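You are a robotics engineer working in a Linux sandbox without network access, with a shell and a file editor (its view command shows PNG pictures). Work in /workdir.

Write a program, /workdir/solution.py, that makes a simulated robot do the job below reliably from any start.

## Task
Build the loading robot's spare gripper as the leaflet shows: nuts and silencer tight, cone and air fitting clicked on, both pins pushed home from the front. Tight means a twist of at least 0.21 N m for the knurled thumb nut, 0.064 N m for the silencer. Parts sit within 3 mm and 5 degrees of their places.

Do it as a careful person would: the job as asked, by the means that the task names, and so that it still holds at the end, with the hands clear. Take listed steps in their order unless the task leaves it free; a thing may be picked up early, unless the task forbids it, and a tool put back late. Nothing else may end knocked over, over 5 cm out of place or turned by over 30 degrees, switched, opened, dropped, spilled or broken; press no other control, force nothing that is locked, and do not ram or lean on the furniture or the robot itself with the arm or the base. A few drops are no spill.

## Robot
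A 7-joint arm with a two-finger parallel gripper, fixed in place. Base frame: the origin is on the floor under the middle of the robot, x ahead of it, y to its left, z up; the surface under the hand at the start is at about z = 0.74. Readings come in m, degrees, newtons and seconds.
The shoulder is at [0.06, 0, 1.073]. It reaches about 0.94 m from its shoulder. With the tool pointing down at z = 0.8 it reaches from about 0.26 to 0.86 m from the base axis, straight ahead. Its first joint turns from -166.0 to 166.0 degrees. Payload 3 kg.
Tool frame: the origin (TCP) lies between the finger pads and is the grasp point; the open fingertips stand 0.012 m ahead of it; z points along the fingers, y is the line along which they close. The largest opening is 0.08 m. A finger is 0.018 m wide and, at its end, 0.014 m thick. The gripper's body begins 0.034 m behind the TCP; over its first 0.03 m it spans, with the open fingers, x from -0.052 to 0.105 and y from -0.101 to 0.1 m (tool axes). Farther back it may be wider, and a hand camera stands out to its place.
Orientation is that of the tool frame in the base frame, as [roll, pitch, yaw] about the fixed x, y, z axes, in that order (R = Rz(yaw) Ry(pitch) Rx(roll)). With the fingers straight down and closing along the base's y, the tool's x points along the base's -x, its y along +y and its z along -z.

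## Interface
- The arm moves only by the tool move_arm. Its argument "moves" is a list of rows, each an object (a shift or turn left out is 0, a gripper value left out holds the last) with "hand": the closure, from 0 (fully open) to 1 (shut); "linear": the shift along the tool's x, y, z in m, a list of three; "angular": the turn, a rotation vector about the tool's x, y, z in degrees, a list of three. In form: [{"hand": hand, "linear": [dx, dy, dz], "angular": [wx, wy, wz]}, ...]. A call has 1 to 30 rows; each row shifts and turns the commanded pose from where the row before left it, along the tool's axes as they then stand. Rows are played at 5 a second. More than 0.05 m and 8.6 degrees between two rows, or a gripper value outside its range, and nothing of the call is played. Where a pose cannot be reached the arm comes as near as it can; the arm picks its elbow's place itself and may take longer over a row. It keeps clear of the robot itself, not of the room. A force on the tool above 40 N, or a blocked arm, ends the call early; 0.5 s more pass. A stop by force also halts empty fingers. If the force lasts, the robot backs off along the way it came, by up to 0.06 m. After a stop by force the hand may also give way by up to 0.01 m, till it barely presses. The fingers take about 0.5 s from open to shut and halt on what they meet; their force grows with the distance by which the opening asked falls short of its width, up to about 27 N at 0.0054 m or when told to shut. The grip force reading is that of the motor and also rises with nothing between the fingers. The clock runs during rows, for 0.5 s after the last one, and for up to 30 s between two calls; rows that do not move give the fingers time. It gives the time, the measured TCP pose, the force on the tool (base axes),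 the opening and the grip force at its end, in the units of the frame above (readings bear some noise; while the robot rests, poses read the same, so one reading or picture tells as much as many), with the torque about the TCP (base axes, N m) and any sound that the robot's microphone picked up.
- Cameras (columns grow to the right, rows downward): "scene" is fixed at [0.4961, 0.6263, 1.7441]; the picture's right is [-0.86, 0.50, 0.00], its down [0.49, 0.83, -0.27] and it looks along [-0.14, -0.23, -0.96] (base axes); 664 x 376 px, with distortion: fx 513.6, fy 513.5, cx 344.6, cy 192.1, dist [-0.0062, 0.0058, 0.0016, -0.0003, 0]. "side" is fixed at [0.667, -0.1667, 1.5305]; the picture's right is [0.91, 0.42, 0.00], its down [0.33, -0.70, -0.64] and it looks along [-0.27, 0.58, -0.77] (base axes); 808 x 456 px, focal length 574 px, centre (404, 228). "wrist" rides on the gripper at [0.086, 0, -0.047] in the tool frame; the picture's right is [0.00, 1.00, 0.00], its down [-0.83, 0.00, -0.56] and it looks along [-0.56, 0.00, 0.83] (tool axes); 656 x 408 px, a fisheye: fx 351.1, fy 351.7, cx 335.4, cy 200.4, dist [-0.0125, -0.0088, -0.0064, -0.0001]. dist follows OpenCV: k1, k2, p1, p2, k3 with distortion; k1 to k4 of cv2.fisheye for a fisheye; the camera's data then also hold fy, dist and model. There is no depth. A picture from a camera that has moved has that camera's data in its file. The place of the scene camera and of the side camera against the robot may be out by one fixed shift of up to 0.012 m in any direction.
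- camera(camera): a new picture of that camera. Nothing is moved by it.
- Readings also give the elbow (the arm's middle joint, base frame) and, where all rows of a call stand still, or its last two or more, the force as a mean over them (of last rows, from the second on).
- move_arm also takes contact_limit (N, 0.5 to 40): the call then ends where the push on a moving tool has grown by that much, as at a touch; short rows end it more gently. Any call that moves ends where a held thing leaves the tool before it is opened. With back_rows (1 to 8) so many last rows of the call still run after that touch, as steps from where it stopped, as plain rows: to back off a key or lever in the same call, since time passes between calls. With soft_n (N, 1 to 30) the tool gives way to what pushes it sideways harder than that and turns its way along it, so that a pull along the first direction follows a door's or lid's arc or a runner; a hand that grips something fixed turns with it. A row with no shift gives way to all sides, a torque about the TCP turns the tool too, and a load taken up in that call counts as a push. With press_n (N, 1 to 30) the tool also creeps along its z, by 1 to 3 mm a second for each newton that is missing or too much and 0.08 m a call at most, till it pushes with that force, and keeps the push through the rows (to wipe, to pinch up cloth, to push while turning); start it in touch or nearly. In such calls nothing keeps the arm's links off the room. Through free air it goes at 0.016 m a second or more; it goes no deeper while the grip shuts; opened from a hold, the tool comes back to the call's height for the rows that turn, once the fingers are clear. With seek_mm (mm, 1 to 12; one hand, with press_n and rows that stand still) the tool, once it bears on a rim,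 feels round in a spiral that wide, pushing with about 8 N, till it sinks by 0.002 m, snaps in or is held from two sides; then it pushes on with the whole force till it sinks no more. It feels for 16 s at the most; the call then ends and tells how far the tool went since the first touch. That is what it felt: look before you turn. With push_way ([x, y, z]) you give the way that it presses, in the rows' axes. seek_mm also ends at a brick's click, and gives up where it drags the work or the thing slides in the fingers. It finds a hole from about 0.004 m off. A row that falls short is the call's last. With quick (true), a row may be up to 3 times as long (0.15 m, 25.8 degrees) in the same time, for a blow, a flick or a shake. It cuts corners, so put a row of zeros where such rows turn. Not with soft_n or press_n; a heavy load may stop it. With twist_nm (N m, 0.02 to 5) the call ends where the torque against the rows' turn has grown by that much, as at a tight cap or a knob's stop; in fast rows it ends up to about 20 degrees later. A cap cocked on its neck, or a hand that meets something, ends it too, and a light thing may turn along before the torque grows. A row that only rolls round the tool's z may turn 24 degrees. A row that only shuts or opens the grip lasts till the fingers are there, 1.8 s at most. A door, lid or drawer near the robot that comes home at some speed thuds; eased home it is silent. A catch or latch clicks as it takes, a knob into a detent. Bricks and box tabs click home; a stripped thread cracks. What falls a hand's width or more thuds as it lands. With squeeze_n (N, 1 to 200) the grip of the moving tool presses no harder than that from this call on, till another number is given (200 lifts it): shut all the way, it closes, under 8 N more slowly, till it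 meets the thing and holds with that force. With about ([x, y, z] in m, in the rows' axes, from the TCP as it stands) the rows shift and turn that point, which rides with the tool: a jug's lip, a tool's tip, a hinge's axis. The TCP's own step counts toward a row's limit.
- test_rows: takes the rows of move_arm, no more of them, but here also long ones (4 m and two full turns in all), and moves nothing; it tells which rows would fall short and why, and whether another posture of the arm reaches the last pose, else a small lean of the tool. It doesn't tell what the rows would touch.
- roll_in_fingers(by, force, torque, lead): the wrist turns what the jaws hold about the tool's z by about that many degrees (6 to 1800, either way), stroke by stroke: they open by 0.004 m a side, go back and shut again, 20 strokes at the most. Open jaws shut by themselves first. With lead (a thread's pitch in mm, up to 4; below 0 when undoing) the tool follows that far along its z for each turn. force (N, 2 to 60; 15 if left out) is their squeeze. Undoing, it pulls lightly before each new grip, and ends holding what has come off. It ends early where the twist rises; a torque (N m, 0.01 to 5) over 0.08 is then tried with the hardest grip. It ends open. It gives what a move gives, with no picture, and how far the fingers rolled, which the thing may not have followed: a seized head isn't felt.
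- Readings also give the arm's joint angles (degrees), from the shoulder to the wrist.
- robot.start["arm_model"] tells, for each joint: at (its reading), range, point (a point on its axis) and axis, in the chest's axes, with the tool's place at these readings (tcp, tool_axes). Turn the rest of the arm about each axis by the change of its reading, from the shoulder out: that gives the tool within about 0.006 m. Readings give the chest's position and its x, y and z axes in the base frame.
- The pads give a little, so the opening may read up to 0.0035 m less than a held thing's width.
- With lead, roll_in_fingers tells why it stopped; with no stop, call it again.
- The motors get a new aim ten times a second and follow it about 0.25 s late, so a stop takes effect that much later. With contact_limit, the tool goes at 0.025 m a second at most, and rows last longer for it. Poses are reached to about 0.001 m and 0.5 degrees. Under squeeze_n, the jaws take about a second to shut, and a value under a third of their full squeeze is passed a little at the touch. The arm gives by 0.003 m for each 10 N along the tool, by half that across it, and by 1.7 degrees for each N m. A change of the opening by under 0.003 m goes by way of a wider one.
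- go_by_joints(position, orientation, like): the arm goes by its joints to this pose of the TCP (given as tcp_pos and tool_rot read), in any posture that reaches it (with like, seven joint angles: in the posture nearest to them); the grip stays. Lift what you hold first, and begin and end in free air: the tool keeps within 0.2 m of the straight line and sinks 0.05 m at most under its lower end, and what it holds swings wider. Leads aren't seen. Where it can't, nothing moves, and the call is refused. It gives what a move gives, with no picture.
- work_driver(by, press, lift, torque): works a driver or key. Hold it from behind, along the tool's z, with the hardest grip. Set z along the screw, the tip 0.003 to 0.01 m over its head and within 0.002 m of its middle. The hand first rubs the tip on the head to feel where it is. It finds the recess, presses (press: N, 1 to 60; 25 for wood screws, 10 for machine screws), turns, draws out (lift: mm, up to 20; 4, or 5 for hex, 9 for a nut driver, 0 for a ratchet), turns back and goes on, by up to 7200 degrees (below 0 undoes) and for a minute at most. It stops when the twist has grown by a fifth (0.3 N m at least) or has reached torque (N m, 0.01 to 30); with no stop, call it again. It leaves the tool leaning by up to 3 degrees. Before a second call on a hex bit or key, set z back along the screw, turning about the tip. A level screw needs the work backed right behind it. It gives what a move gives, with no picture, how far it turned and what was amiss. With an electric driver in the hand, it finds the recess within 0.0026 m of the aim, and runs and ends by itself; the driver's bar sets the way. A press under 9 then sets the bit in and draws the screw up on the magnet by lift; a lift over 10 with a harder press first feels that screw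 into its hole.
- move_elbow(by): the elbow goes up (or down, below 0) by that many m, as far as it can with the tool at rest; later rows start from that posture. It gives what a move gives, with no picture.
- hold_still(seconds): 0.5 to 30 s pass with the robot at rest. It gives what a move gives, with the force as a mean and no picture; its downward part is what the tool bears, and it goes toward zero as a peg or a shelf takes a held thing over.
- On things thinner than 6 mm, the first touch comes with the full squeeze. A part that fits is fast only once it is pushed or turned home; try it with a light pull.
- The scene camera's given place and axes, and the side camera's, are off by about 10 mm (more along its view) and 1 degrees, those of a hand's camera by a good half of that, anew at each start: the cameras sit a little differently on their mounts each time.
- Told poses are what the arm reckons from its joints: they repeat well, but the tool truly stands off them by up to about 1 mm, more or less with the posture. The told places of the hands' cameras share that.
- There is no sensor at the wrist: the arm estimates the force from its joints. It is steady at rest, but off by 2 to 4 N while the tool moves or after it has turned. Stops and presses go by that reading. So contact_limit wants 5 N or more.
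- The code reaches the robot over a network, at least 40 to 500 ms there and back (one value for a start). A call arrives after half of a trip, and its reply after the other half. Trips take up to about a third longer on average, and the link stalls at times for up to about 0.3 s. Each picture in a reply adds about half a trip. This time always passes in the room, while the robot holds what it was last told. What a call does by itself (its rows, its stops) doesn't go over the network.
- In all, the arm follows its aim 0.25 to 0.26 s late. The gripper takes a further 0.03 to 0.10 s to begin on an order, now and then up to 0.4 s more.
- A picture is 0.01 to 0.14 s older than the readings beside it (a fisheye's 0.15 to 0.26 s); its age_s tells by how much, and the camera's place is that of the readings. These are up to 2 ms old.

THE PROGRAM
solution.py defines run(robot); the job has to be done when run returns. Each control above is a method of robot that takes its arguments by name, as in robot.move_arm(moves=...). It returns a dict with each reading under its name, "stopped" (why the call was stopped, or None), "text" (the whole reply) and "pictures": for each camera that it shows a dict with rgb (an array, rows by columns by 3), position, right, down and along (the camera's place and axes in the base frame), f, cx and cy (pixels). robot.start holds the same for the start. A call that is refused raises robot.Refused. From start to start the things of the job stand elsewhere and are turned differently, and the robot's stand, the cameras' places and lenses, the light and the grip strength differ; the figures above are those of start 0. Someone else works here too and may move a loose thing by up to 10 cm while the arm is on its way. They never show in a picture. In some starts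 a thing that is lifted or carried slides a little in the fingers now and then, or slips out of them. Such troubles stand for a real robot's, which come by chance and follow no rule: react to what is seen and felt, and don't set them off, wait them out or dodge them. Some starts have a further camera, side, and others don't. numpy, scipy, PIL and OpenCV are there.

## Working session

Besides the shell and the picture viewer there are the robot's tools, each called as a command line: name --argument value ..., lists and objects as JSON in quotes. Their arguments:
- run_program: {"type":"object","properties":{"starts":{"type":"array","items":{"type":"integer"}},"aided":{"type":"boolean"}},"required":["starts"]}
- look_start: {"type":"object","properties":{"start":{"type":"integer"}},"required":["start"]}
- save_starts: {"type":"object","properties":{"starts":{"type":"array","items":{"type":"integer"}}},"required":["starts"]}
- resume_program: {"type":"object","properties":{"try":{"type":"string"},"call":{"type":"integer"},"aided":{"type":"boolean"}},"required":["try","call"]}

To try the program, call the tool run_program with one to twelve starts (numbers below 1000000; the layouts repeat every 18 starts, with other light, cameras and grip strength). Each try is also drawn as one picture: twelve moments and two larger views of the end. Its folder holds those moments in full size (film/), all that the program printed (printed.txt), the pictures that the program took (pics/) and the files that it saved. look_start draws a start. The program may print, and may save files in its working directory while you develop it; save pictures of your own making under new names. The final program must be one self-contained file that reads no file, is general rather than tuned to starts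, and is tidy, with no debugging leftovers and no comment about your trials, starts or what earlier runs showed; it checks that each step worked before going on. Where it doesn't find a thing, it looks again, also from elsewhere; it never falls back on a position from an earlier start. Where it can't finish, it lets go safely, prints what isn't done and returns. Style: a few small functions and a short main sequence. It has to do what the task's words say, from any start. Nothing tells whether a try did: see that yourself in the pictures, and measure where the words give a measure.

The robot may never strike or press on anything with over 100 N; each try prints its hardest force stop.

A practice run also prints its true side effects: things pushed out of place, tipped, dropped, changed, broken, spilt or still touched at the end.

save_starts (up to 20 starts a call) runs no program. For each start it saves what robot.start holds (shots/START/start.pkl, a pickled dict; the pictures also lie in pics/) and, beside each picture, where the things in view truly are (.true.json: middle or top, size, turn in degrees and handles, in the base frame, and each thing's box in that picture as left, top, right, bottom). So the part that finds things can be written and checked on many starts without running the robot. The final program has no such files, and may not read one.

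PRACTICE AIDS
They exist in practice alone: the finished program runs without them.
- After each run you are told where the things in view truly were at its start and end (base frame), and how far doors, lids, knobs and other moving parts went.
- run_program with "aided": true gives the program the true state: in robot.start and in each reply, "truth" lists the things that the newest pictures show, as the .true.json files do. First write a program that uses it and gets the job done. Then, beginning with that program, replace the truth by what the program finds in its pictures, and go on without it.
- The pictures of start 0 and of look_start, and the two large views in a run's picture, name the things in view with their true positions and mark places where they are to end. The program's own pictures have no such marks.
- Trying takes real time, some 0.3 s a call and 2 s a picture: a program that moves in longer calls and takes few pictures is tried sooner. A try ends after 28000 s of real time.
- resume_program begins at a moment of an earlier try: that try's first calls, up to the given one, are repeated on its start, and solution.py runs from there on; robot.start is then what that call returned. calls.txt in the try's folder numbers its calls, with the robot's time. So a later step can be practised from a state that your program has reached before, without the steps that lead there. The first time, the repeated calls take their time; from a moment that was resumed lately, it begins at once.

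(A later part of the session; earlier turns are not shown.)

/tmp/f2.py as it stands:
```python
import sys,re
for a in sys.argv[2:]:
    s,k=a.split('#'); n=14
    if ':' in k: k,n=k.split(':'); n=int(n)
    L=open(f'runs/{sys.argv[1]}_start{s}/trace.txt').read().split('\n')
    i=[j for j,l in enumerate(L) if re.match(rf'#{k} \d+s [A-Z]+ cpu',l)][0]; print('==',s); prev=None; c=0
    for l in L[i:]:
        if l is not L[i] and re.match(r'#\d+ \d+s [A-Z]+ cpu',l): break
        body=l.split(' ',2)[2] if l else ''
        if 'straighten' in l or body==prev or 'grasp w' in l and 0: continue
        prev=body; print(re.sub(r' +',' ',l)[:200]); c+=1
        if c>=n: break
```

```bash
cd /workdir && python3 /tmp/f2.py 018 225#332:40 | tail -n +13| cut -c1-170; python3 /tmp/f2.py 018 213#717:60 | tail -n +27| cut -c1-170;  python3 /tmp/f2.py 018 213#237:34 | cut -c1-150
```

```text
#392 719s stock 18 ['piston[-34, 128, -19]z-0.1 0.61 err [ 0.4 0. -0.6] tilt 97'] missing {} []
#394 756s look True [0.71, 0.71] moved [-0.2 -0.4 0.6 0.2 0. -0. ] err [-0.3 0.4 -0.6] tilt 97
#394 756s plan holds piston[-34, 128, -19]z-0.1 0.61 None
#395 756s plan holds piston[-34, 128, -19]z-0.1 0.61 c8.6 lean 3/3 roll 144/-29 w11.8 at [ 1.8 -1. 54.7]
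#395 756s plan holds piston[-34, 128, -19]z-0.1 0.61 None
#396 756s plan pinches piston[-34, 128, -19]z-0.1 0.61 c2.1 lean 0/0 roll 97/-28 w59.678110425207024 at [ 9.4 1.7 28. ]
#397 756s plan pinches piston[-34, 128, -19]z-0.1 0.61 c2.1 lean 0/0 roll 97/-21 w59.678110425207024 at [ 9.4 1.7 28. ]
#403 804s grasp w 11.5 off [ 0. 0.1 -0.6 0.1 0.1 -0. ] F [ 0.5 -0.8 -0.4] g 12.8
#403 804s set down at [-217.7 -172.5 -11. ]
#406 809s regard False 27 [ 0. 0. -0. -0. 0. -0.] 0.06 0.09 err [ 5.1 25.6 4.2] tilt 96
#411 817s FORGET piston[-165, -155, -18]z-0.1 1.00 err [ 5.5 24.5 -26.5] tilt 96
#417 826s stock 3 [] missing {'piston': 1} [('piston', [-169, -181, -19], 97)]
#437 859s stock 12 [] missing {'piston': 1} [('piston', [-169, -181, -19], 97)]
#451 885s strays 37 s ['piston[-171, -179, -21]z-0.1 0.34', 'piston[-171, -179, -21]z-0.1 0.34', 'piston[-170, -179, -20]z-0.1 0.32']
#451 885s stock 18 ['piston[-168, -180, -19]z-0.1 0.57 err [ 1.2 0.5 -0.6] tilt 97'] missing {} []
#453 920s look True [0.71, 0.71] moved [-1.2 -0.5 -1.1 -1.1 1.4 0.2] err [-0. 0.4 -0.6] tilt 97
#453 920s plan holds piston[-169, -181, -19]z-0.1 0.57 None
#454 920s plan holds piston[-169, -181, -19]z-0.1 0.57 c6.7 lean 2/2 roll -20/-24 w11.8 at [ 1.7 -0.9 54.8]
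#454 920s plan holds piston[-169, -181, -19]z-0.1 0.57 None
#455 920s plan pinches piston[-169, -181, -19]z-0.1 0.57 c1.3 lean 0/0 roll -67/-26 w55.058286629248485 at [ 9.6 2.6 28. ]
#456 920s plan pinches piston[-169, -181, -19]z-0.1 0.57 c1.3 lean 0/0 roll -67/-39 w55.058286629248485 at [ 9.6 2.6 28. ]
#462 964s grasp w 11.5 off [-0.3 0.6 0.1 -0.3 -0.2 -0.1] F [ 0.9 -1.5 -1.1] g 16.1
#462 964s set down at [-220.6 -184.8 -11.2]
#465 967s regard False 27 [-0. -0. 0. -0. 0. -0.] 0.01 0.09 err [ 8.1 25.5 -0.6] tilt 98
#469 974s FORGET piston[-165, -185, -18]z-0.1 1.00 err [ 8.3 24.2 -23.1] tilt 98
#475 982s stock 3 [] missing {'piston': 1} [('piston', [-173, -211, -21], 99)]
#497 1020s stock 12 [] missing {'piston': 1} [('piston', [-173, -211, -21], 99)]
#511 1050s strays 46 s ['piston[-174, -211, -23]z-0.2 0.45', 'piston[-171, -210, -20]z-0.1 0.40', 'piston[-171, -210, -20]z-0.1 0.40']
#511 1050s stock 18 ['piston[-172, -211, -19]z-0.1 0.58 err [0.5 0.4 1.4] tilt 99'] missing {} []
#868 1649s plan holds piston[-127, -50, -2]z-0.5 0.52 None
#869 1649s plan pinches piston[-127, -50, -2]z-0.5 0.52 c5.1 lean 0/0 roll 39/-26 w22.51731129015809 at [ 1.6 -19.1 25.5]
#882 1673s >> Trying again: the fingers did not close on the piston.
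#884 1676s inspect None [(0.9, 0.01), (16.7, 0.14), (52.4, 0.13)] err [121.4 42.5 75.4] tilt 117
#886 1680s inspect 0.2 [(0.2, 0.92), (2.8, 0.5), (8.9, 0.37)] err [-1. -0.5 0.4] tilt 0
#892 1689s stock 3 [] missing {'piston': 1} [('piston', [-121, -43, -3], 117)]
#912 1721s stock 12 [] missing {'piston': 1} [('piston', [-121, -43, -3], 117)]
#926 1746s FAILED piston 
#926 1746s >> Stopped: gave up.
#926 1746s >> Not fitted: piston, spring, head, nut, nut, bush, cone, jaw, jaw, pin, pin, pad, pad.

== 213
#237 409s BARREL cpu 56
#241 417s look True [0.94, 0.94] moved [ 0.1 -0. -0.2 -0. -0. -16.1] err [-0.4 -0.1 0.2] tilt 0
#242 417s plan holds barrel[-223, 29, -3] 0.96 c0.8 lean 0/0 roll -32/-16 w46.8 at [ 0. -0. 46.]
#248 426s grasp w 46.5 off [-0.3 0.5 -0. -0.1 0.1 -0.1] F [ 1.2 0.1 -0.2] g 29.0
#250 431s ! ['heard: thud']
#251 432s DROP row 11 of 12 [ -0. -1. 161.]
#252 434s >> Trying again: the barrel slipped out of the fingers.
#254 436s inspect None [(0.1, 0.03), (11.5, 0.11), (8.7, 0.08)] err [ 85.4 102.7 46.4] tilt 90
#256 438s inspect -0.6 [(-0.6, 0.8), (1.0, 0.57), (6.8, 0.3)] err [-0.9 0.9 0.4] tilt 0
#264 451s stock 3 ['barrel[-85, -103, -9]z0.0 0.95 err [0.1 0. 0.4] tilt 90'] missing {} []
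#266 455s look True [0.9, 0.9] moved [-0.1 -0.3 0.1 -0.4 -0.5 -0.1] err [0.2 0.3 0.5] tilt 90
#266 455s plan holds barrel[-85, -102, -9]z-0.0 0.95 None
#267 455s plan pinches barrel[-85, -102, -9]z-0.0 0.95 c1.5 lean 0/0 roll -66/-35 w61.680649461968954 at [-0.9 -9. 29. ]
#268 455s plan pinches barrel[-85, -102, -9]z-0.0 0.95 c1.5 lean 0/0 roll -66/-42 w61.680649461968954 at [-0.9 -9. 29. ]
#275 468s grasp w 40.1 off [-0.2 -0.1 0.5 -0. 0. -0.2] F [ 1.3 0.7 -0.2] g 10.1
#275 468s set down at [-233. 22.3 -7.6]
#278 473s regard False 27 [ 0. -0. 0. -0. -0. 0.] 0.32 0.32 err [-1.1 0. -0.8] tilt 90
#282 479s FORGET barrel[-210, 40, -8]z-0.0 1.00 err [ -1.7 -0.3 -23.6] tilt 90
#288 487s stock 3 ['barrel[-209, 39, -9]z0.0 0.97 err [-1.3 0.5 -0.6] tilt 90'] missing {} []
#290 490s look True [0.89, 0.88] moved [-0.3 -0.2 0.3 -0.3 0.2 -0. ] err [-1.4 0.1 -0.5] tilt 90
#290 490s plan holds barrel[-209, 38, -9]z-0.0 0.97 None
#291 490s plan holds barrel[-209, 38, -9]z-0.0 0.97 c4.7 lean 0/0 roll 48/-35 w46.8 at [-0.3 -2.7 30. ]
#292 490s plan holds barrel[-209, 38, -9]z-0.0 0.97 c8.1 lean 0/6 roll 48/-101 w46.8 at [-0.3 -2.7 30. ]
#300 509s grasp w 46.0 off [ 0. 0.8 0.4 0.3 0.1 -0. ] F [-0.3 -0.3 -0.4] g 29.4
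#300 509s set down at [-224.5 14.9 -7.4]
#303 515s regard True 27 [-0. 0. -0.1 0. -0.3 0.1] 0.81 0.81 err [-0.3 0.6 0.7] tilt 90
#307 522s FORGET barrel[-210, 40, -8]z-0.0 1.00 err [ -0.3 -0.3 -48.5] tilt 90
#313 530s stock 3 ['barrel[-212, 43, -9]z-0.0 0.91 err [-0.9 0. -0.6] tilt 90'] missing {} []
#315 534s look True [0.95, 0.94] moved [-0. -0.1 0.2 0.1 0. 0.2] err [-1. -0.2 -0.4] tilt 90
#315 534s plan holds barrel[-212, 43, -9]z-0.0 0.91 None
#316 534s plan holds barrel[-212, 43, -9]z-0.0 0.91 c4.8 lean 0/0 roll -102/-35 w46.8 at [-0.3 -2.7 30. ]
#317 534s plan holds barrel[-212, 43, -9]z-0.0 0.91 c8.4 lean 0/6 roll 78/-102 w46.8 at [-0.3 -2.7 30. ]
#323 551s grasp w 45.8 off [-0.3 -0.2 -0.6 0.1 0.2 -0. ] F [ 1.4 -0. 0.1] g 29.3
#323 551s set down at [-224.6 15. -7.6]
```

```bash
cd /workdir && python3 /tmp/f2.py 018 222#836:36 216#781:14 216#1250:44 | grep -v "went since" | cut -c1-150
```

```text
== 222
#836 1284s BUSH cpu 121
#838 1288s look True [0.88, 0.9] moved [ 0.2 -0.7 0. 0. -0. -7.8] err [ 0.2 -1.2 -0.9] tilt 0
#839 1288s plan holds bush[-176, 113, -13] 0.95 c2.8 lean 0/0 roll -59/30 w24.6 at [-0. 0. 34.]
#845 1296s grasp w 24.3 off [ 0. 0.2 -0.3 -0.1 0.3 -0. ] F [-1.6 0.9 1.2] g 44.1
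#848 1302s DROP row 13 of 14 [ -0. 0. 187.]
#849 1304s >> Trying again: the bush slipped out of the fingers.
#853 1310s inspect None [(-0.2, -0.01), (59.9, 0.17), (50.8, 0.11)] err [ 22.4 -12.7 -34.6] tilt 180
#859 1317s stock 3 [] missing {'bush': 1} [('bush', [-22, 13, 123], 180)]
#877 1342s stock 12 [] missing {'bush': 1} [('bush', [-22, 13, 123], 180)]
#889 1363s strays 36 s ['bush[-22, 12, 122]z-1.0 0.74', 'bush[-22, 12, 122]z-1.0 0.73', 'bush[-22, 12, 122]z-1.0 0.73']
#889 1363s stock 18 ['bush[-22, 12, 122]z-1.0 0.74 err [ 0.1 -0.6 -0.2] tilt 180'] missing {} []
#891 1398s look True [0.65, 0.69] moved [ -1. -0. -0.7 -0.1 0. -22.6] err [ 0.8 -1.4 0.5] tilt 180
#891 1398s plan holds bush[-22, 11, 123]z-1.0 0.74 None
#892 1398s plan pinches bush[-22, 11, 123]z-1.0 0.74 c1.6 lean 0/0 roll -14/-26 w24.65207970714681 at [-0. 0. 14.3]
#899 1408s grasp w 24.3 off [ 0.1 -0.1 -0.4 0.1 -0. -0.1] F [-0.1 -0.3 0.3] g 10.1
#899 1408s set down at [ -75.1 -170. 6.5]
#902 1412s regard True 27 [ 0.4 -0.1 -0.4 -0.1 -0.1 -0. ] 0.77 0.78 err [ 1.3 -1.6 1.3] tilt 180
#907 1418s FORGET bush[-75, -170, -12]z-1.0 1.00 err [ 1.8 -1. -22.8] tilt 180
#913 1426s stock 3 ['bush[-76, -168, -13]z-1.0 0.89 err [-0.3 -0.9 -0.9] tilt 180'] missing {} []
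#915 1430s look True [0.83, 0.81] moved [-0.4 0.2 0. -0. 0. 0.2] err [-0.2 -0.4 -0.9] tilt 180
#915 1430s plan holds bush[-76, -168, -13]z-1.0 0.89 None
#916 1430s plan holds bush[-76, -168, -13]z-1.0 0.89 c3.7 lean 0/0 roll -22/-22 w24.6 at [ 0. 0. 20.3]
#916 1430s plan holds bush[-76, -168, -13]z-1.0 0.89 None
#917 1430s plan holds bush[-76, -168, -13]z-1.0 0.89 c23.9 lean 55/35 roll 23/-117 w24.6 at [ 0. 0. 14.]
#923 1465s grasp w 24.3 off [-0.5 0. -0.2 -0.3 0.1 0.4] F [-0.2 1.3 2. ] g 44.4
#923 1465s set down at [ -88.6 -182.8 -9.8]
#926 1471s regard True 27 [ 2.6 -0.1 -1.4 -0. 2.5 -0.1] 0.74 0.74 err [-1. -0.8 -0.7] tilt 90
#930 1477s FORGET bush[-75, -170, -10]z0.0 1.00 err [ 0.4 0.4 -20.4] tilt 90
#931 1479s ! ['out of reach, approached as far as the arm can: row 4 (row 4: joint 1, 7 at its end (1 is at the shoulder); short by 0.038 m and 0.0 de
#938 1490s stock 3 ['bush[-62, -167, -20]z0.0 0.83 err [ 0.3 -1.2 -0.4] tilt 90'] missing {} []
#940 1493s look True [0.89, 0.89] moved [-0.1 -0.3 0.6 -0.3 -0.2 0. ] err [ 0.5 -0.6 -0.3] tilt 90
#940 1493s plan holds bush[-62, -167, -20]z-0.0 0.83 None
#941 1493s plan holds bush[-62, -167, -20]z-0.0 0.83 c2.3 lean 0/0 roll -112/-26 w24.6 at [ 1.3 -2.4 34. ]
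#941 1493s plan holds bush[-62, -167, -20]z-0.0 0.83 None
#942 1493s plan pinches bush[-62, -167, -20]z-0.0 0.83 c1.7 lean 0/0 roll -114/-26 w24.7387430875753 at [ 1.3 -2.4 21. ]
#943 1493s plan pinches bush[-62, -167, -20]z-0.0 0.83 c1.9 lean 0/0 roll -99/-101 w29.645396796086516 at [ 1.9 -2.1 21.2]
== 216
#781 1170s CONE cpu 71
#783 1174s look True [0.94, 0.94] moved [ 0.3 -1.2 0. 0. 0. -0.6] err [-0.7 -1.6 -0.1] tilt 0
#784 1174s plan holds cone[-230, 94, -18] 0.87 c1.9 lean 0/0 roll -21/-26 w24 at [-0. 0. 15.]
#791 1184s grasp w 23.8 off [ 0.1 -0.2 -0.5 -0. 0. -0.3] F [ 0.8 -0.9 -1.2] g 29.2
#793 1189s ! ['heard: thud']
#794 1190s DROP row 10 of 14 [ 0. -0. 168.]
#795 1191s >> Trying again: the cone slipped out of the fingers.
#797 1193s inspect None [(0.9, 0.17), (9.0, 0.19), (12.3, 0.18)] err [ -4.3 -131. 148.3] tilt 90
#799 1196s inspect -0.2 [(-0.2, 0.74), (4.2, 0.4), (8.4, 0.36)] err [-1.6 -0.2 0.2] tilt 0
#807 1207s stock 3 ['cone[3, 131, -20]z0.0 0.77 err [-1.5 -0.2 0.1] tilt 90'] missing {} []
#809 1210s look True [0.72, 0.68] moved [-0.1 0. -0.4 -0.2 -0.3 -0. ] err [-1. -0.3 0.1] tilt 90
#809 1210s plan holds cone[3, 131, -20]z0.0 0.77 None
#809 1210s plan pinches cone[3, 131, -20]z0.0 0.77 None
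#809 1210s >> Trying again: the fingers cannot get at the cone.
== 216
#1250 2208s PAD cpu 861
#1254 2216s look True [0.84, 0.84] moved [ 0.6 -0.7 0.2 -0.1 0. 0. ] err [-1.7 0.2 0.4] tilt 124
#1254 2216s plan holds pad[-6, 225, -16]z0.5 0.73 None
#1255 2216s plan pinches pad[-6, 225, -16]z0.5 0.73 c4.3 lean 0/0 roll -47/-16 w51.648286320772556 at [ 3.3 -0. 19. ]
#1256 2216s plan pinches pad[-6, 225, -16]z0.5 0.73 c4.3 lean 0/0 roll -47/-35 w51.648286320772556 at [ 3.3 -0. 19. ]
#1261 2226s grasp w 33.7 off [-0.4 -0.2 -0.3 -0. 0.2 0.2] F [ 1.3 0.2 -2.3] g 10.1
#1261 2226s set down at [-180.8 70.9 -23.8]
#1264 2232s DROP row 8 of 12 [-194. 69. 65.]
#1265 2233s >> Trying again: the pad slipped out of the fingers.
#1267 2236s inspect None [(0.1, 0.02), (20.1, 0.09), (16.0, 0.08)] err [61.2 0.4 0.4] tilt 0
#1269 2238s inspect -1.1 [(-1.1, 0.83), (3.6, 0.39), (8.2, 0.31)] err [-0.8 0.4 0.4] tilt 0
#1277 2250s stock 3 ['pad[-136, 117, -24]z0.0 0.90 err [-1.4 0.1 0.5] tilt 90'] missing {} []
#1279 2255s look True [0.92, 0.92] moved [ 0.1 -0.5 0.3 -0.2 0. -0. ] err [-1.5 -0.4 0.6] tilt 90
#1280 2255s plan holds pad[-137, 116, -24]z0.0 0.90 c16.5 lean 35/55 roll 49/47 w40.8 at [ 9.8 -0. 27. ]
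#1287 2269s grasp w 40.0 off [-0. 0.5 0.7 -0.2 -0. -0.3] F [-1.1 -0.8 0.1] g 29.8
#1290 2274s regard True 21 [-0.9 -0.2 0.7 0. 2.1 -0. ] 0.86 0.86 err [-2.3 -0.2 0.3] tilt 180
#1301 2336s push False [37.6, 30.0, 30.2, 29.9] at [-4.1 -5.6 30. ] F [-0.2 -0.7 2. ] J [20, 15, 7, 122, 53, 76, -138]
#1303 2337s regard True 21 [ 0.2 -0. -0. -0. -0.8 0. ] 0.89 0.89 err [-2.5 -0.5 0.7] tilt 178
#1313 2397s push False [37.6, 29.8, 30.0, 29.6, 30.0] at [-1.9 -7.3 30. ] F [1.6 0.6 3.3] J [16, 15, 11, 122, 52, 76, -138]
#1315 2398s regard True 21 [-0.1 -0. 0. -0. -0.2 0.1] 0.87 0.88 err [-2.2 -0.2 -0. ] tilt 178
#1327 2460s push False [37.5, 29.8, 30.1] at [ 1.8 -1. 30.1] F [-0.2 0.5 0.2] J [13, 16, 14, 121, 50, 75, -136]
#1328 2461s >> Trying again: the pad does not go into its place.
#1328 2461s set down at [-219.9 5. -5.1]
#1331 2468s regard True 27 [ 0.3 0. -0.2 -0.1 -0.3 0.1] 0.97 0.97 err [-1.8 0. -0.6] tilt 125
#1337 2479s inspect None [(-0.6, 0.05), (15.1, 0.13), (23.3, 0.12)] err [61.2 0.4 0.4] tilt 0
#1339 2482s inspect -1.1 [(-1.1, 0.82), (1.2, 0.61), (8.3, 0.3)] err [-0.8 0.4 0.4] tilt 0
#1343 2488s look True [0.22, 0.69] moved [-3.3 1.3 -3.2 0.1 -0.2 -0. ] err [ 0.7 -3.7 8.6] tilt 90
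#1343 2488s plan holds pad[-214, -3, -16]z-0.6 1.00 None
#1344 2488s plan holds pad[-214, -3, -16]z-0.6 1.00 c2.3 lean 1/1 roll -24/-28 w40.8 at [ 3.2 0. 24.8]
#1344 2488s plan holds pad[-214, -3, -16]z-0.6 1.00 None
#1345 2488s plan pinches pad[-214, -3, -16]z-0.6 1.00 c1.7 lean 0/0 roll -115/-24 w37.41584299411409 at [ 1.8 -0. 15.7]
#1346 2488s plan pinches pad[-214, -3, -16]z-0.6 1.00 c1.8 lean 0/0 roll -115/-24 w37.41584299411409 at [ 1.8 -0. 15.7]
#1352 2530s grasp w 33.4 off [ 0.3 -0.2 0. -0.1 0.1 -0.1] F [-0.8 -1.3 0.6] g 11.4
#1352 2530s set down at [-219.9 -14.9 -5.1]
#1355 2535s regard False 27 [ 0. 0. 0. -0. 0. -0.] 0.13 0.13 err [-1.1 -0.5 8.1] tilt 90
```

```bash
cd /workdir; wc -l src/*.py; cat src/a_*.py src/b_*.py
```

```text
  184 src/a_geom.py
   73 src/b_parts.py
  192 src/c_view.py
  166 src/d_arm.py
  113 src/e_base.py
  240 src/f_find.py
   26 src/g_steps.py
  187 src/h_plan.py
  130 src/i_cell.py
  227 src/j_handle.py
  223 src/k_build.py
 1761 total
"""Builds the spare gripper as its leaflet shows. Lengths are in mm and angles in degrees.

The wrist camera finds the base and the parts by laying their shapes on its pictures. Each step of the leaflet then
fetches a part, feels it into its place, makes it fast, and looks whether it is there; see build() at the end.
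"""
import contextlib
import copy
import functools
import itertools
from collections import Counter, namedtuple

import cv2
import numpy as np
from scipy.ndimage import maximum_filter1d
from scipy.optimize import least_squares
from scipy.spatial import ConvexHull, cKDTree
from scipy.spatial.transform import Rotation

X, Y, Z = np.eye(3)
COLOURS = ('', 'blue', 'red', 'brass', 'bronze', 'orange', 'black', 'grey', 'white', 'cream', 'paper')


class Trouble(Exception):
    """A step that did not work."""


# ---------------------------------------------------------------- poses

def shift(x=0.0, y=0.0, z=0.0):
    T = np.eye(4)
    T[:3, 3] = x, y, z
    return T


def turn(x=0.0, y=0.0, z=0.0):
    T = np.eye(4)
    T[:3, :3] = Rotation.from_rotvec([x, y, z], degrees=True).as_matrix()
    return T


def frame(axes, origin):
    T = shift(*origin)
    T[:3, :3] = axes
    return T


def nudge(v):
    """The pose given by three shifts and a rotation vector."""
    return shift(*v[:3]) @ turn(*v[3:6])


def gap(A, B):
    """The shifts and rotation vector that lead from A to B, in A's axes."""
    T = np.linalg.inv(A) @ B
    return np.r_[T[:3, 3], Rotation.from_matrix(T[:3, :3]).as_rotvec(degrees=True)]


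def carry(T, points):
    return np.asarray(points, float) @ T[:3, :3].T + T[:3, 3]


def unit(v):
    return v / np.maximum(np.linalg.norm(v, axis=-1, keepdims=True), 1e-9)


def heading(v):
    return np.degrees(np.arctan2(v[1], v[0]))


def wrap(angle, period=360.0):
    return (angle + period / 2) % period - period / 2


inv = np.linalg.inv
norm = np.linalg.norm


# ---------------------------------------------------------------- shapes

class Solid:
    """A convex body of one colour, with points along its edges."""

    def __init__(self, colour, corners):
        self.colour, self.corners = colour, np.asarray(corners, float)
        hull = ConvexHull(self.corners)
        self.planes = np.unique(hull.equations.round(5), axis=0)
        normal, rows = hull.equations[:, :3], []
        for f, k in itertools.product(range(len(normal)), range(3)):
            g = hull.neighbors[f, k]
            if g > f and normal[f] @ normal[g] < 0.9999:
                a, b = self.corners[np.delete(hull.simplices[f], k)]
                n = max(1, round(norm(b - a) / 2.5))
                rows += [np.r_[a + (b - a) * (i + 0.5) / n, unit(b - a), normal[f], normal[g]] for i in range(n)]
        self.edges = np.reshape(rows, (-1, 4, 3))
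        self.faces, self.volume = self.corners[hull.simplices], hull.volume

    def skin(self, cell):
        """Points all over the surface."""
        points = []
        for a, b, c in self.faces:
            u, v = np.meshgrid(*[np.linspace(0, 1, int(norm(p - a) / cell) + 2) for p in (b, c)])
            points.append(a + np.outer(u[u + v <= 1], b - a) + np.outer(v[u + v <= 1], c - a))
        points = np.vstack(points)
        return points[np.unique((points / cell).round(), axis=0, return_index=True)[1]]

    def distance(self, points):
        return (points @ self.planes[:, :3].T + self.planes[:, 3]).max(-1)

    def clearance(self, points, far):
        """How near the nearest of the points comes, up to far."""
        close = ((points > self.corners.min(0) - far) & (points < self.corners.max(0) + far)).all(1)
        return self.distance(points[close]).min(initial=far)

    def crossing(self, points, eye, margin=-0.05):
        """At what share of the way from each point to the eye this body is left behind; 0 if it is not in the way."""
        outside = points @ self.planes[:, :3].T + self.planes[:, 3] - margin
        rate = (eye - points) @ self.planes[:, :3].T
        t = -outside / np.where(abs(rate) < 1e-9, 1e-9, rate)
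        enter, leave = np.where(rate < 0, t, 0).max(1), np.where(rate >= 0, t, 1).min(1)
        return leave * (enter < leave)


def circle(radius, z=0.0, n=32):
    a = np.arange(n) * 2 * np.pi / n
    return np.c_[radius * np.cos(a), radius * np.sin(a), np.full(n, z)]


def lathe(colour, *profile, at=np.eye(4)):
    """A turned body from (radius, height) pairs."""
    return Solid(colour, carry(at, np.vstack([circle(r, z) for r, z in profile])))


def block(colour, xs, ys, zs):
    return Solid(colour, list(itertools.product(xs, ys, zs)))


def rim(radius, at):
    """Edge points of a circle on a flat face, such as the mouth of a hole."""
    out = circle(1.0, n=int(np.clip(radius * 3, 16, 48)))
    up = np.tile(at[:3, 2], (len(out), 1))
    return np.stack([carry(at, out * radius), np.cross(up, out @ at[:3, :3].T), up, np.zeros_like(up)], 1)


def seam(a, b, normal):
    """Edge points of a straight line on a flat face."""
    a, b = np.array(a, float), np.array(b, float)
    return np.array([[point, unit(b - a), normal, 0 * normal] for point in np.linspace(a, b, round(norm(b - a)))])


def mass_of(solids):
    return np.average([s.corners.mean(0) for s in solids], 0, [s.volume for s in solids])


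class Shape:
    """A part, as convex bodies and the rims of its holes. One can see into a bore from the top."""

    def __init__(self, solids, rims=(), bore=0):
        self.solids, self.bore = solids, bore
        self.edges = np.concatenate([s.edges for s in solids] + list(rims))
        colours = [COLOURS.index(s.colour) for s in solids for _ in s.edges]
        self.colours = np.pad(colours, (0, len(self.edges) - len(colours)))
        self.corners = np.vstack([s.corners for s in solids])
        self.skin = np.vstack([s.skin(np.clip(np.ptp(s.corners, axis=0).max() / 30, 1.5, 8)) for s in solids])
        self.mass, self.volume = mass_of(solids), sum(s.volume for s in solids)
        self.middle = (self.corners.min(0) + self.corners.max(0)) / 2

    def hides(self, points, eye):
        hidden = np.any([s.crossing(points, eye) for s in self.solids], axis=0)
        if self.bore:
            mouth = points + (eye - points) * (self.corners[:, 2].max() - points[:, 2:]) / (eye[2] - points[:, 2:])
            hidden &= np.maximum(norm(mouth[:, :2], axis=1), norm(points[:, :2], axis=1)) > self.bore - 1
        return hidden

    def seen_from(self, eye):
        """The edge points that the eye sees: which they are, and whether each lies on the outline."""
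        point, _, a, b = self.edges.transpose(1, 0, 2)
        sight = unit(eye - point)
        fa, fb = (a * sight).sum(1), (b * sight).sum(1)
        flat = self.colours == 0
        outline = ((fa > 0) != (fb > 0)) & ~flat
        crease = (fa > 0.25) & (flat | (fb > 0.25) & ((a * b).sum(1) < 0.5))
        index = np.flatnonzero(outline | crease)
        index = index[~self.hides(point[index], eye)]
        return index, outline[index]


# ---------------------------------------------------------------- the kit
# A part goes in along its -z. The base's origin is under its boss, on its top face; its front is -y.

def chamfered(colour, x, y, *profile):
    """A bar from its half widths and (inset, height) pairs."""
    return Solid(colour, [(sx * (x - by), sy * (y - by), z) for sx in SIDES for sy in SIDES for by, z in profile])


SIDES = (-1, 1)
BENCH = -32.0
PORT_X, PORT_Y, STUD_X, POCKET_X = 60.0, -54.0, 80.0, 31.0

BASE = Shape(
    [block('grey', (-96, 96), (-72, 36), (-22, 0)), block('grey', (-113.5, 113.5), (-79.5, 48.5), (BENCH, -22)),
     lathe('grey', (18.4, 0), (18.4, 14.5), (15.5, 17.5))]
    + [lathe('grey', (7, 0), (7, 67), at=shift(s * STUD_X)) for s in SIDES]
    + [lathe('grey', (3.9, 67), (3.9, 88.8), (2.5, 90.3), at=shift(s * STUD_X)) for s in SIDES],
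    [rim(r, shift(s * PORT_X, PORT_Y)) for s in SIDES for r in (4.3, 9.1, 12.0)])
PLATE = block('white', (-96, 96), (-72, 36), (-1, 0.1))

SHAPES = {
    'fitting': Shape([lathe('brass', (3, 0), (3.9, 1.5), (3.9, 8.8)), lathe('brass', (7.9, 8.8), (7.9, 15.2)),
                      lathe('black', (7.4, 15.2), (7.4, 31.2)), lathe('blue', (8.5, 31.2), (8.5, 35.6))],
                     [rim(2.8, shift(z=35.6))]),
    'silencer': Shape([lathe('brass', (3, 0), (3.9, 1.5), (3.9, 8.8)), lathe('brass', (8.5, 8.8), (8.5, 20.8)),
                       lathe('bronze', (7.4, 20.8), (6, 37), (4, 39))]),
    'collar': Shape([lathe('black', (25.3, 0), (25.3, 8))], [rim(19, shift(z=8)), rim(19, turn(x=180))]),
    'barrel': Shape([lathe('blue', (23.4, 0), (23.4, 58))], [rim(19, shift(z=58)), rim(19, turn(x=180))], bore=19),
    'piston': Shape([lathe('grey', (18.4, 0), (18.4, 14)), lathe('grey', (5.7, 14), (5.7, 110), (3.7, 112))]),
    'spring': Shape([lathe('red', (10.2, 0.8), (10.2, 31.2))]),
    'head': Shape([block('orange', (-96.2, 96.2), (-22, 22), (0, 13.7))]
                  + [block('orange', (s * 18.5, s * 43.6), (-22, 22), (13.7, 36)) for s in SIDES],
                  [rim(9.4, shift(z=13.7))] + [rim(4.7, shift(s * STUD_X, 0, 13.7)) for s in SIDES]
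                  + [rim(3.6, shift(s * POCKET_X, t * 22, 25) @ turn(x=-90 * t)) for s in SIDES for t in SIDES]),
    'nut': Shape([lathe('brass', (9, 0), (9, 7.2)), lathe('brass', (14.1, 7.2), (14.1, 20.6))],
                 [rim(4.3, shift(z=20.6)), rim(4.3, turn(x=180))]),
    'bush': Shape([lathe('brass', (8.8, 0), (8.8, 12)), lathe('brass', (12.3, 12), (12.3, 37.4))],
                  [rim(6, shift(z=37.4)), rim(6, turn(x=180))]),
    'cone': Shape([lathe('black', (12, 0), (12, 17.7), (5.4, 27.6))]),
    'jaw': Shape([chamfered('grey', 5.9, 11.9, (1, 0), (0, 2), (0, 22.2)),
                  chamfered('grey', 4, 16, (0, 22.2), (0, 81.3), (1.5, 84.2))],
                 [rim(3.5, shift(0, t * 11.9, 11) @ turn(x=-90 * t)) for t in SIDES]),
    'pin': Shape([lathe('grey', (1, 0), (2.9, 4.9), (2.9, 47.9)), lathe('red', (7.5, 47.9), (7.5, 74.4))]),
    'pad': Shape([block('black', (-8.4, 8.4), (-20.4, 20.4), (0, 33.8))]),
    'stand': Shape([block('cream', (-105, 105), (-31.7, 31.7), (0, 4))]
                   + [block('cream', (x - 12, x + 12), (-18, 18), (4, 20)) for x in (-80, -20)]
                   + [lathe('cream', (10.5, 4), (10.5, 15.8), at=shift(x)) for x in (35, 85)]),
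    'rack': Shape([block('cream', (-55, 55), (-40, 40), (0, 8))]
                  + [block('cream', (s * 22, s * 38), (19, 28), (8, 13)) for s in SIDES]
                  + [block('cream', (x - 1.5, x + 1.5), (-30, -16), (8, 10.5)) for x in (-37.5, -22.5, 22.5, 37.5)]),
    'leaflet': Shape([Solid('paper', [(sx * 210, y + 0.55 * up, 0.835 * up)
                                      for sx in SIDES for y in (0, 3) for up in (0, 300)])]),
    'base': Shape(BASE.solids + [PLATE]),
}
KIT = dict(fitting=1, silencer=1, collar=1, barrel=1, piston=1, spring=1, head=1, nut=2, bush=1, cone=1,
           jaw=2, pin=2, pad=2)
FLAT_SIDED = ('head', 'jaw', 'pad')
EITHER_END_UP = ('collar', 'barrel', 'spring')


class Thing:
    def __init__(self, kind, pose, score=1.0):
        self.kind, self.shape, self.pose, self.score = kind, SHAPES[kind], pose, score

    @property
    def middle(self):
        return carry(self.pose, self.shape.middle)

    def overlaps(self, other):
        points = carry(inv(other.pose) @ self.pose, self.shape.skin[::3])
        return np.mean(np.min([solid.distance(points) for solid in other.shape.solids], axis=0) < 1) > 0.15
```

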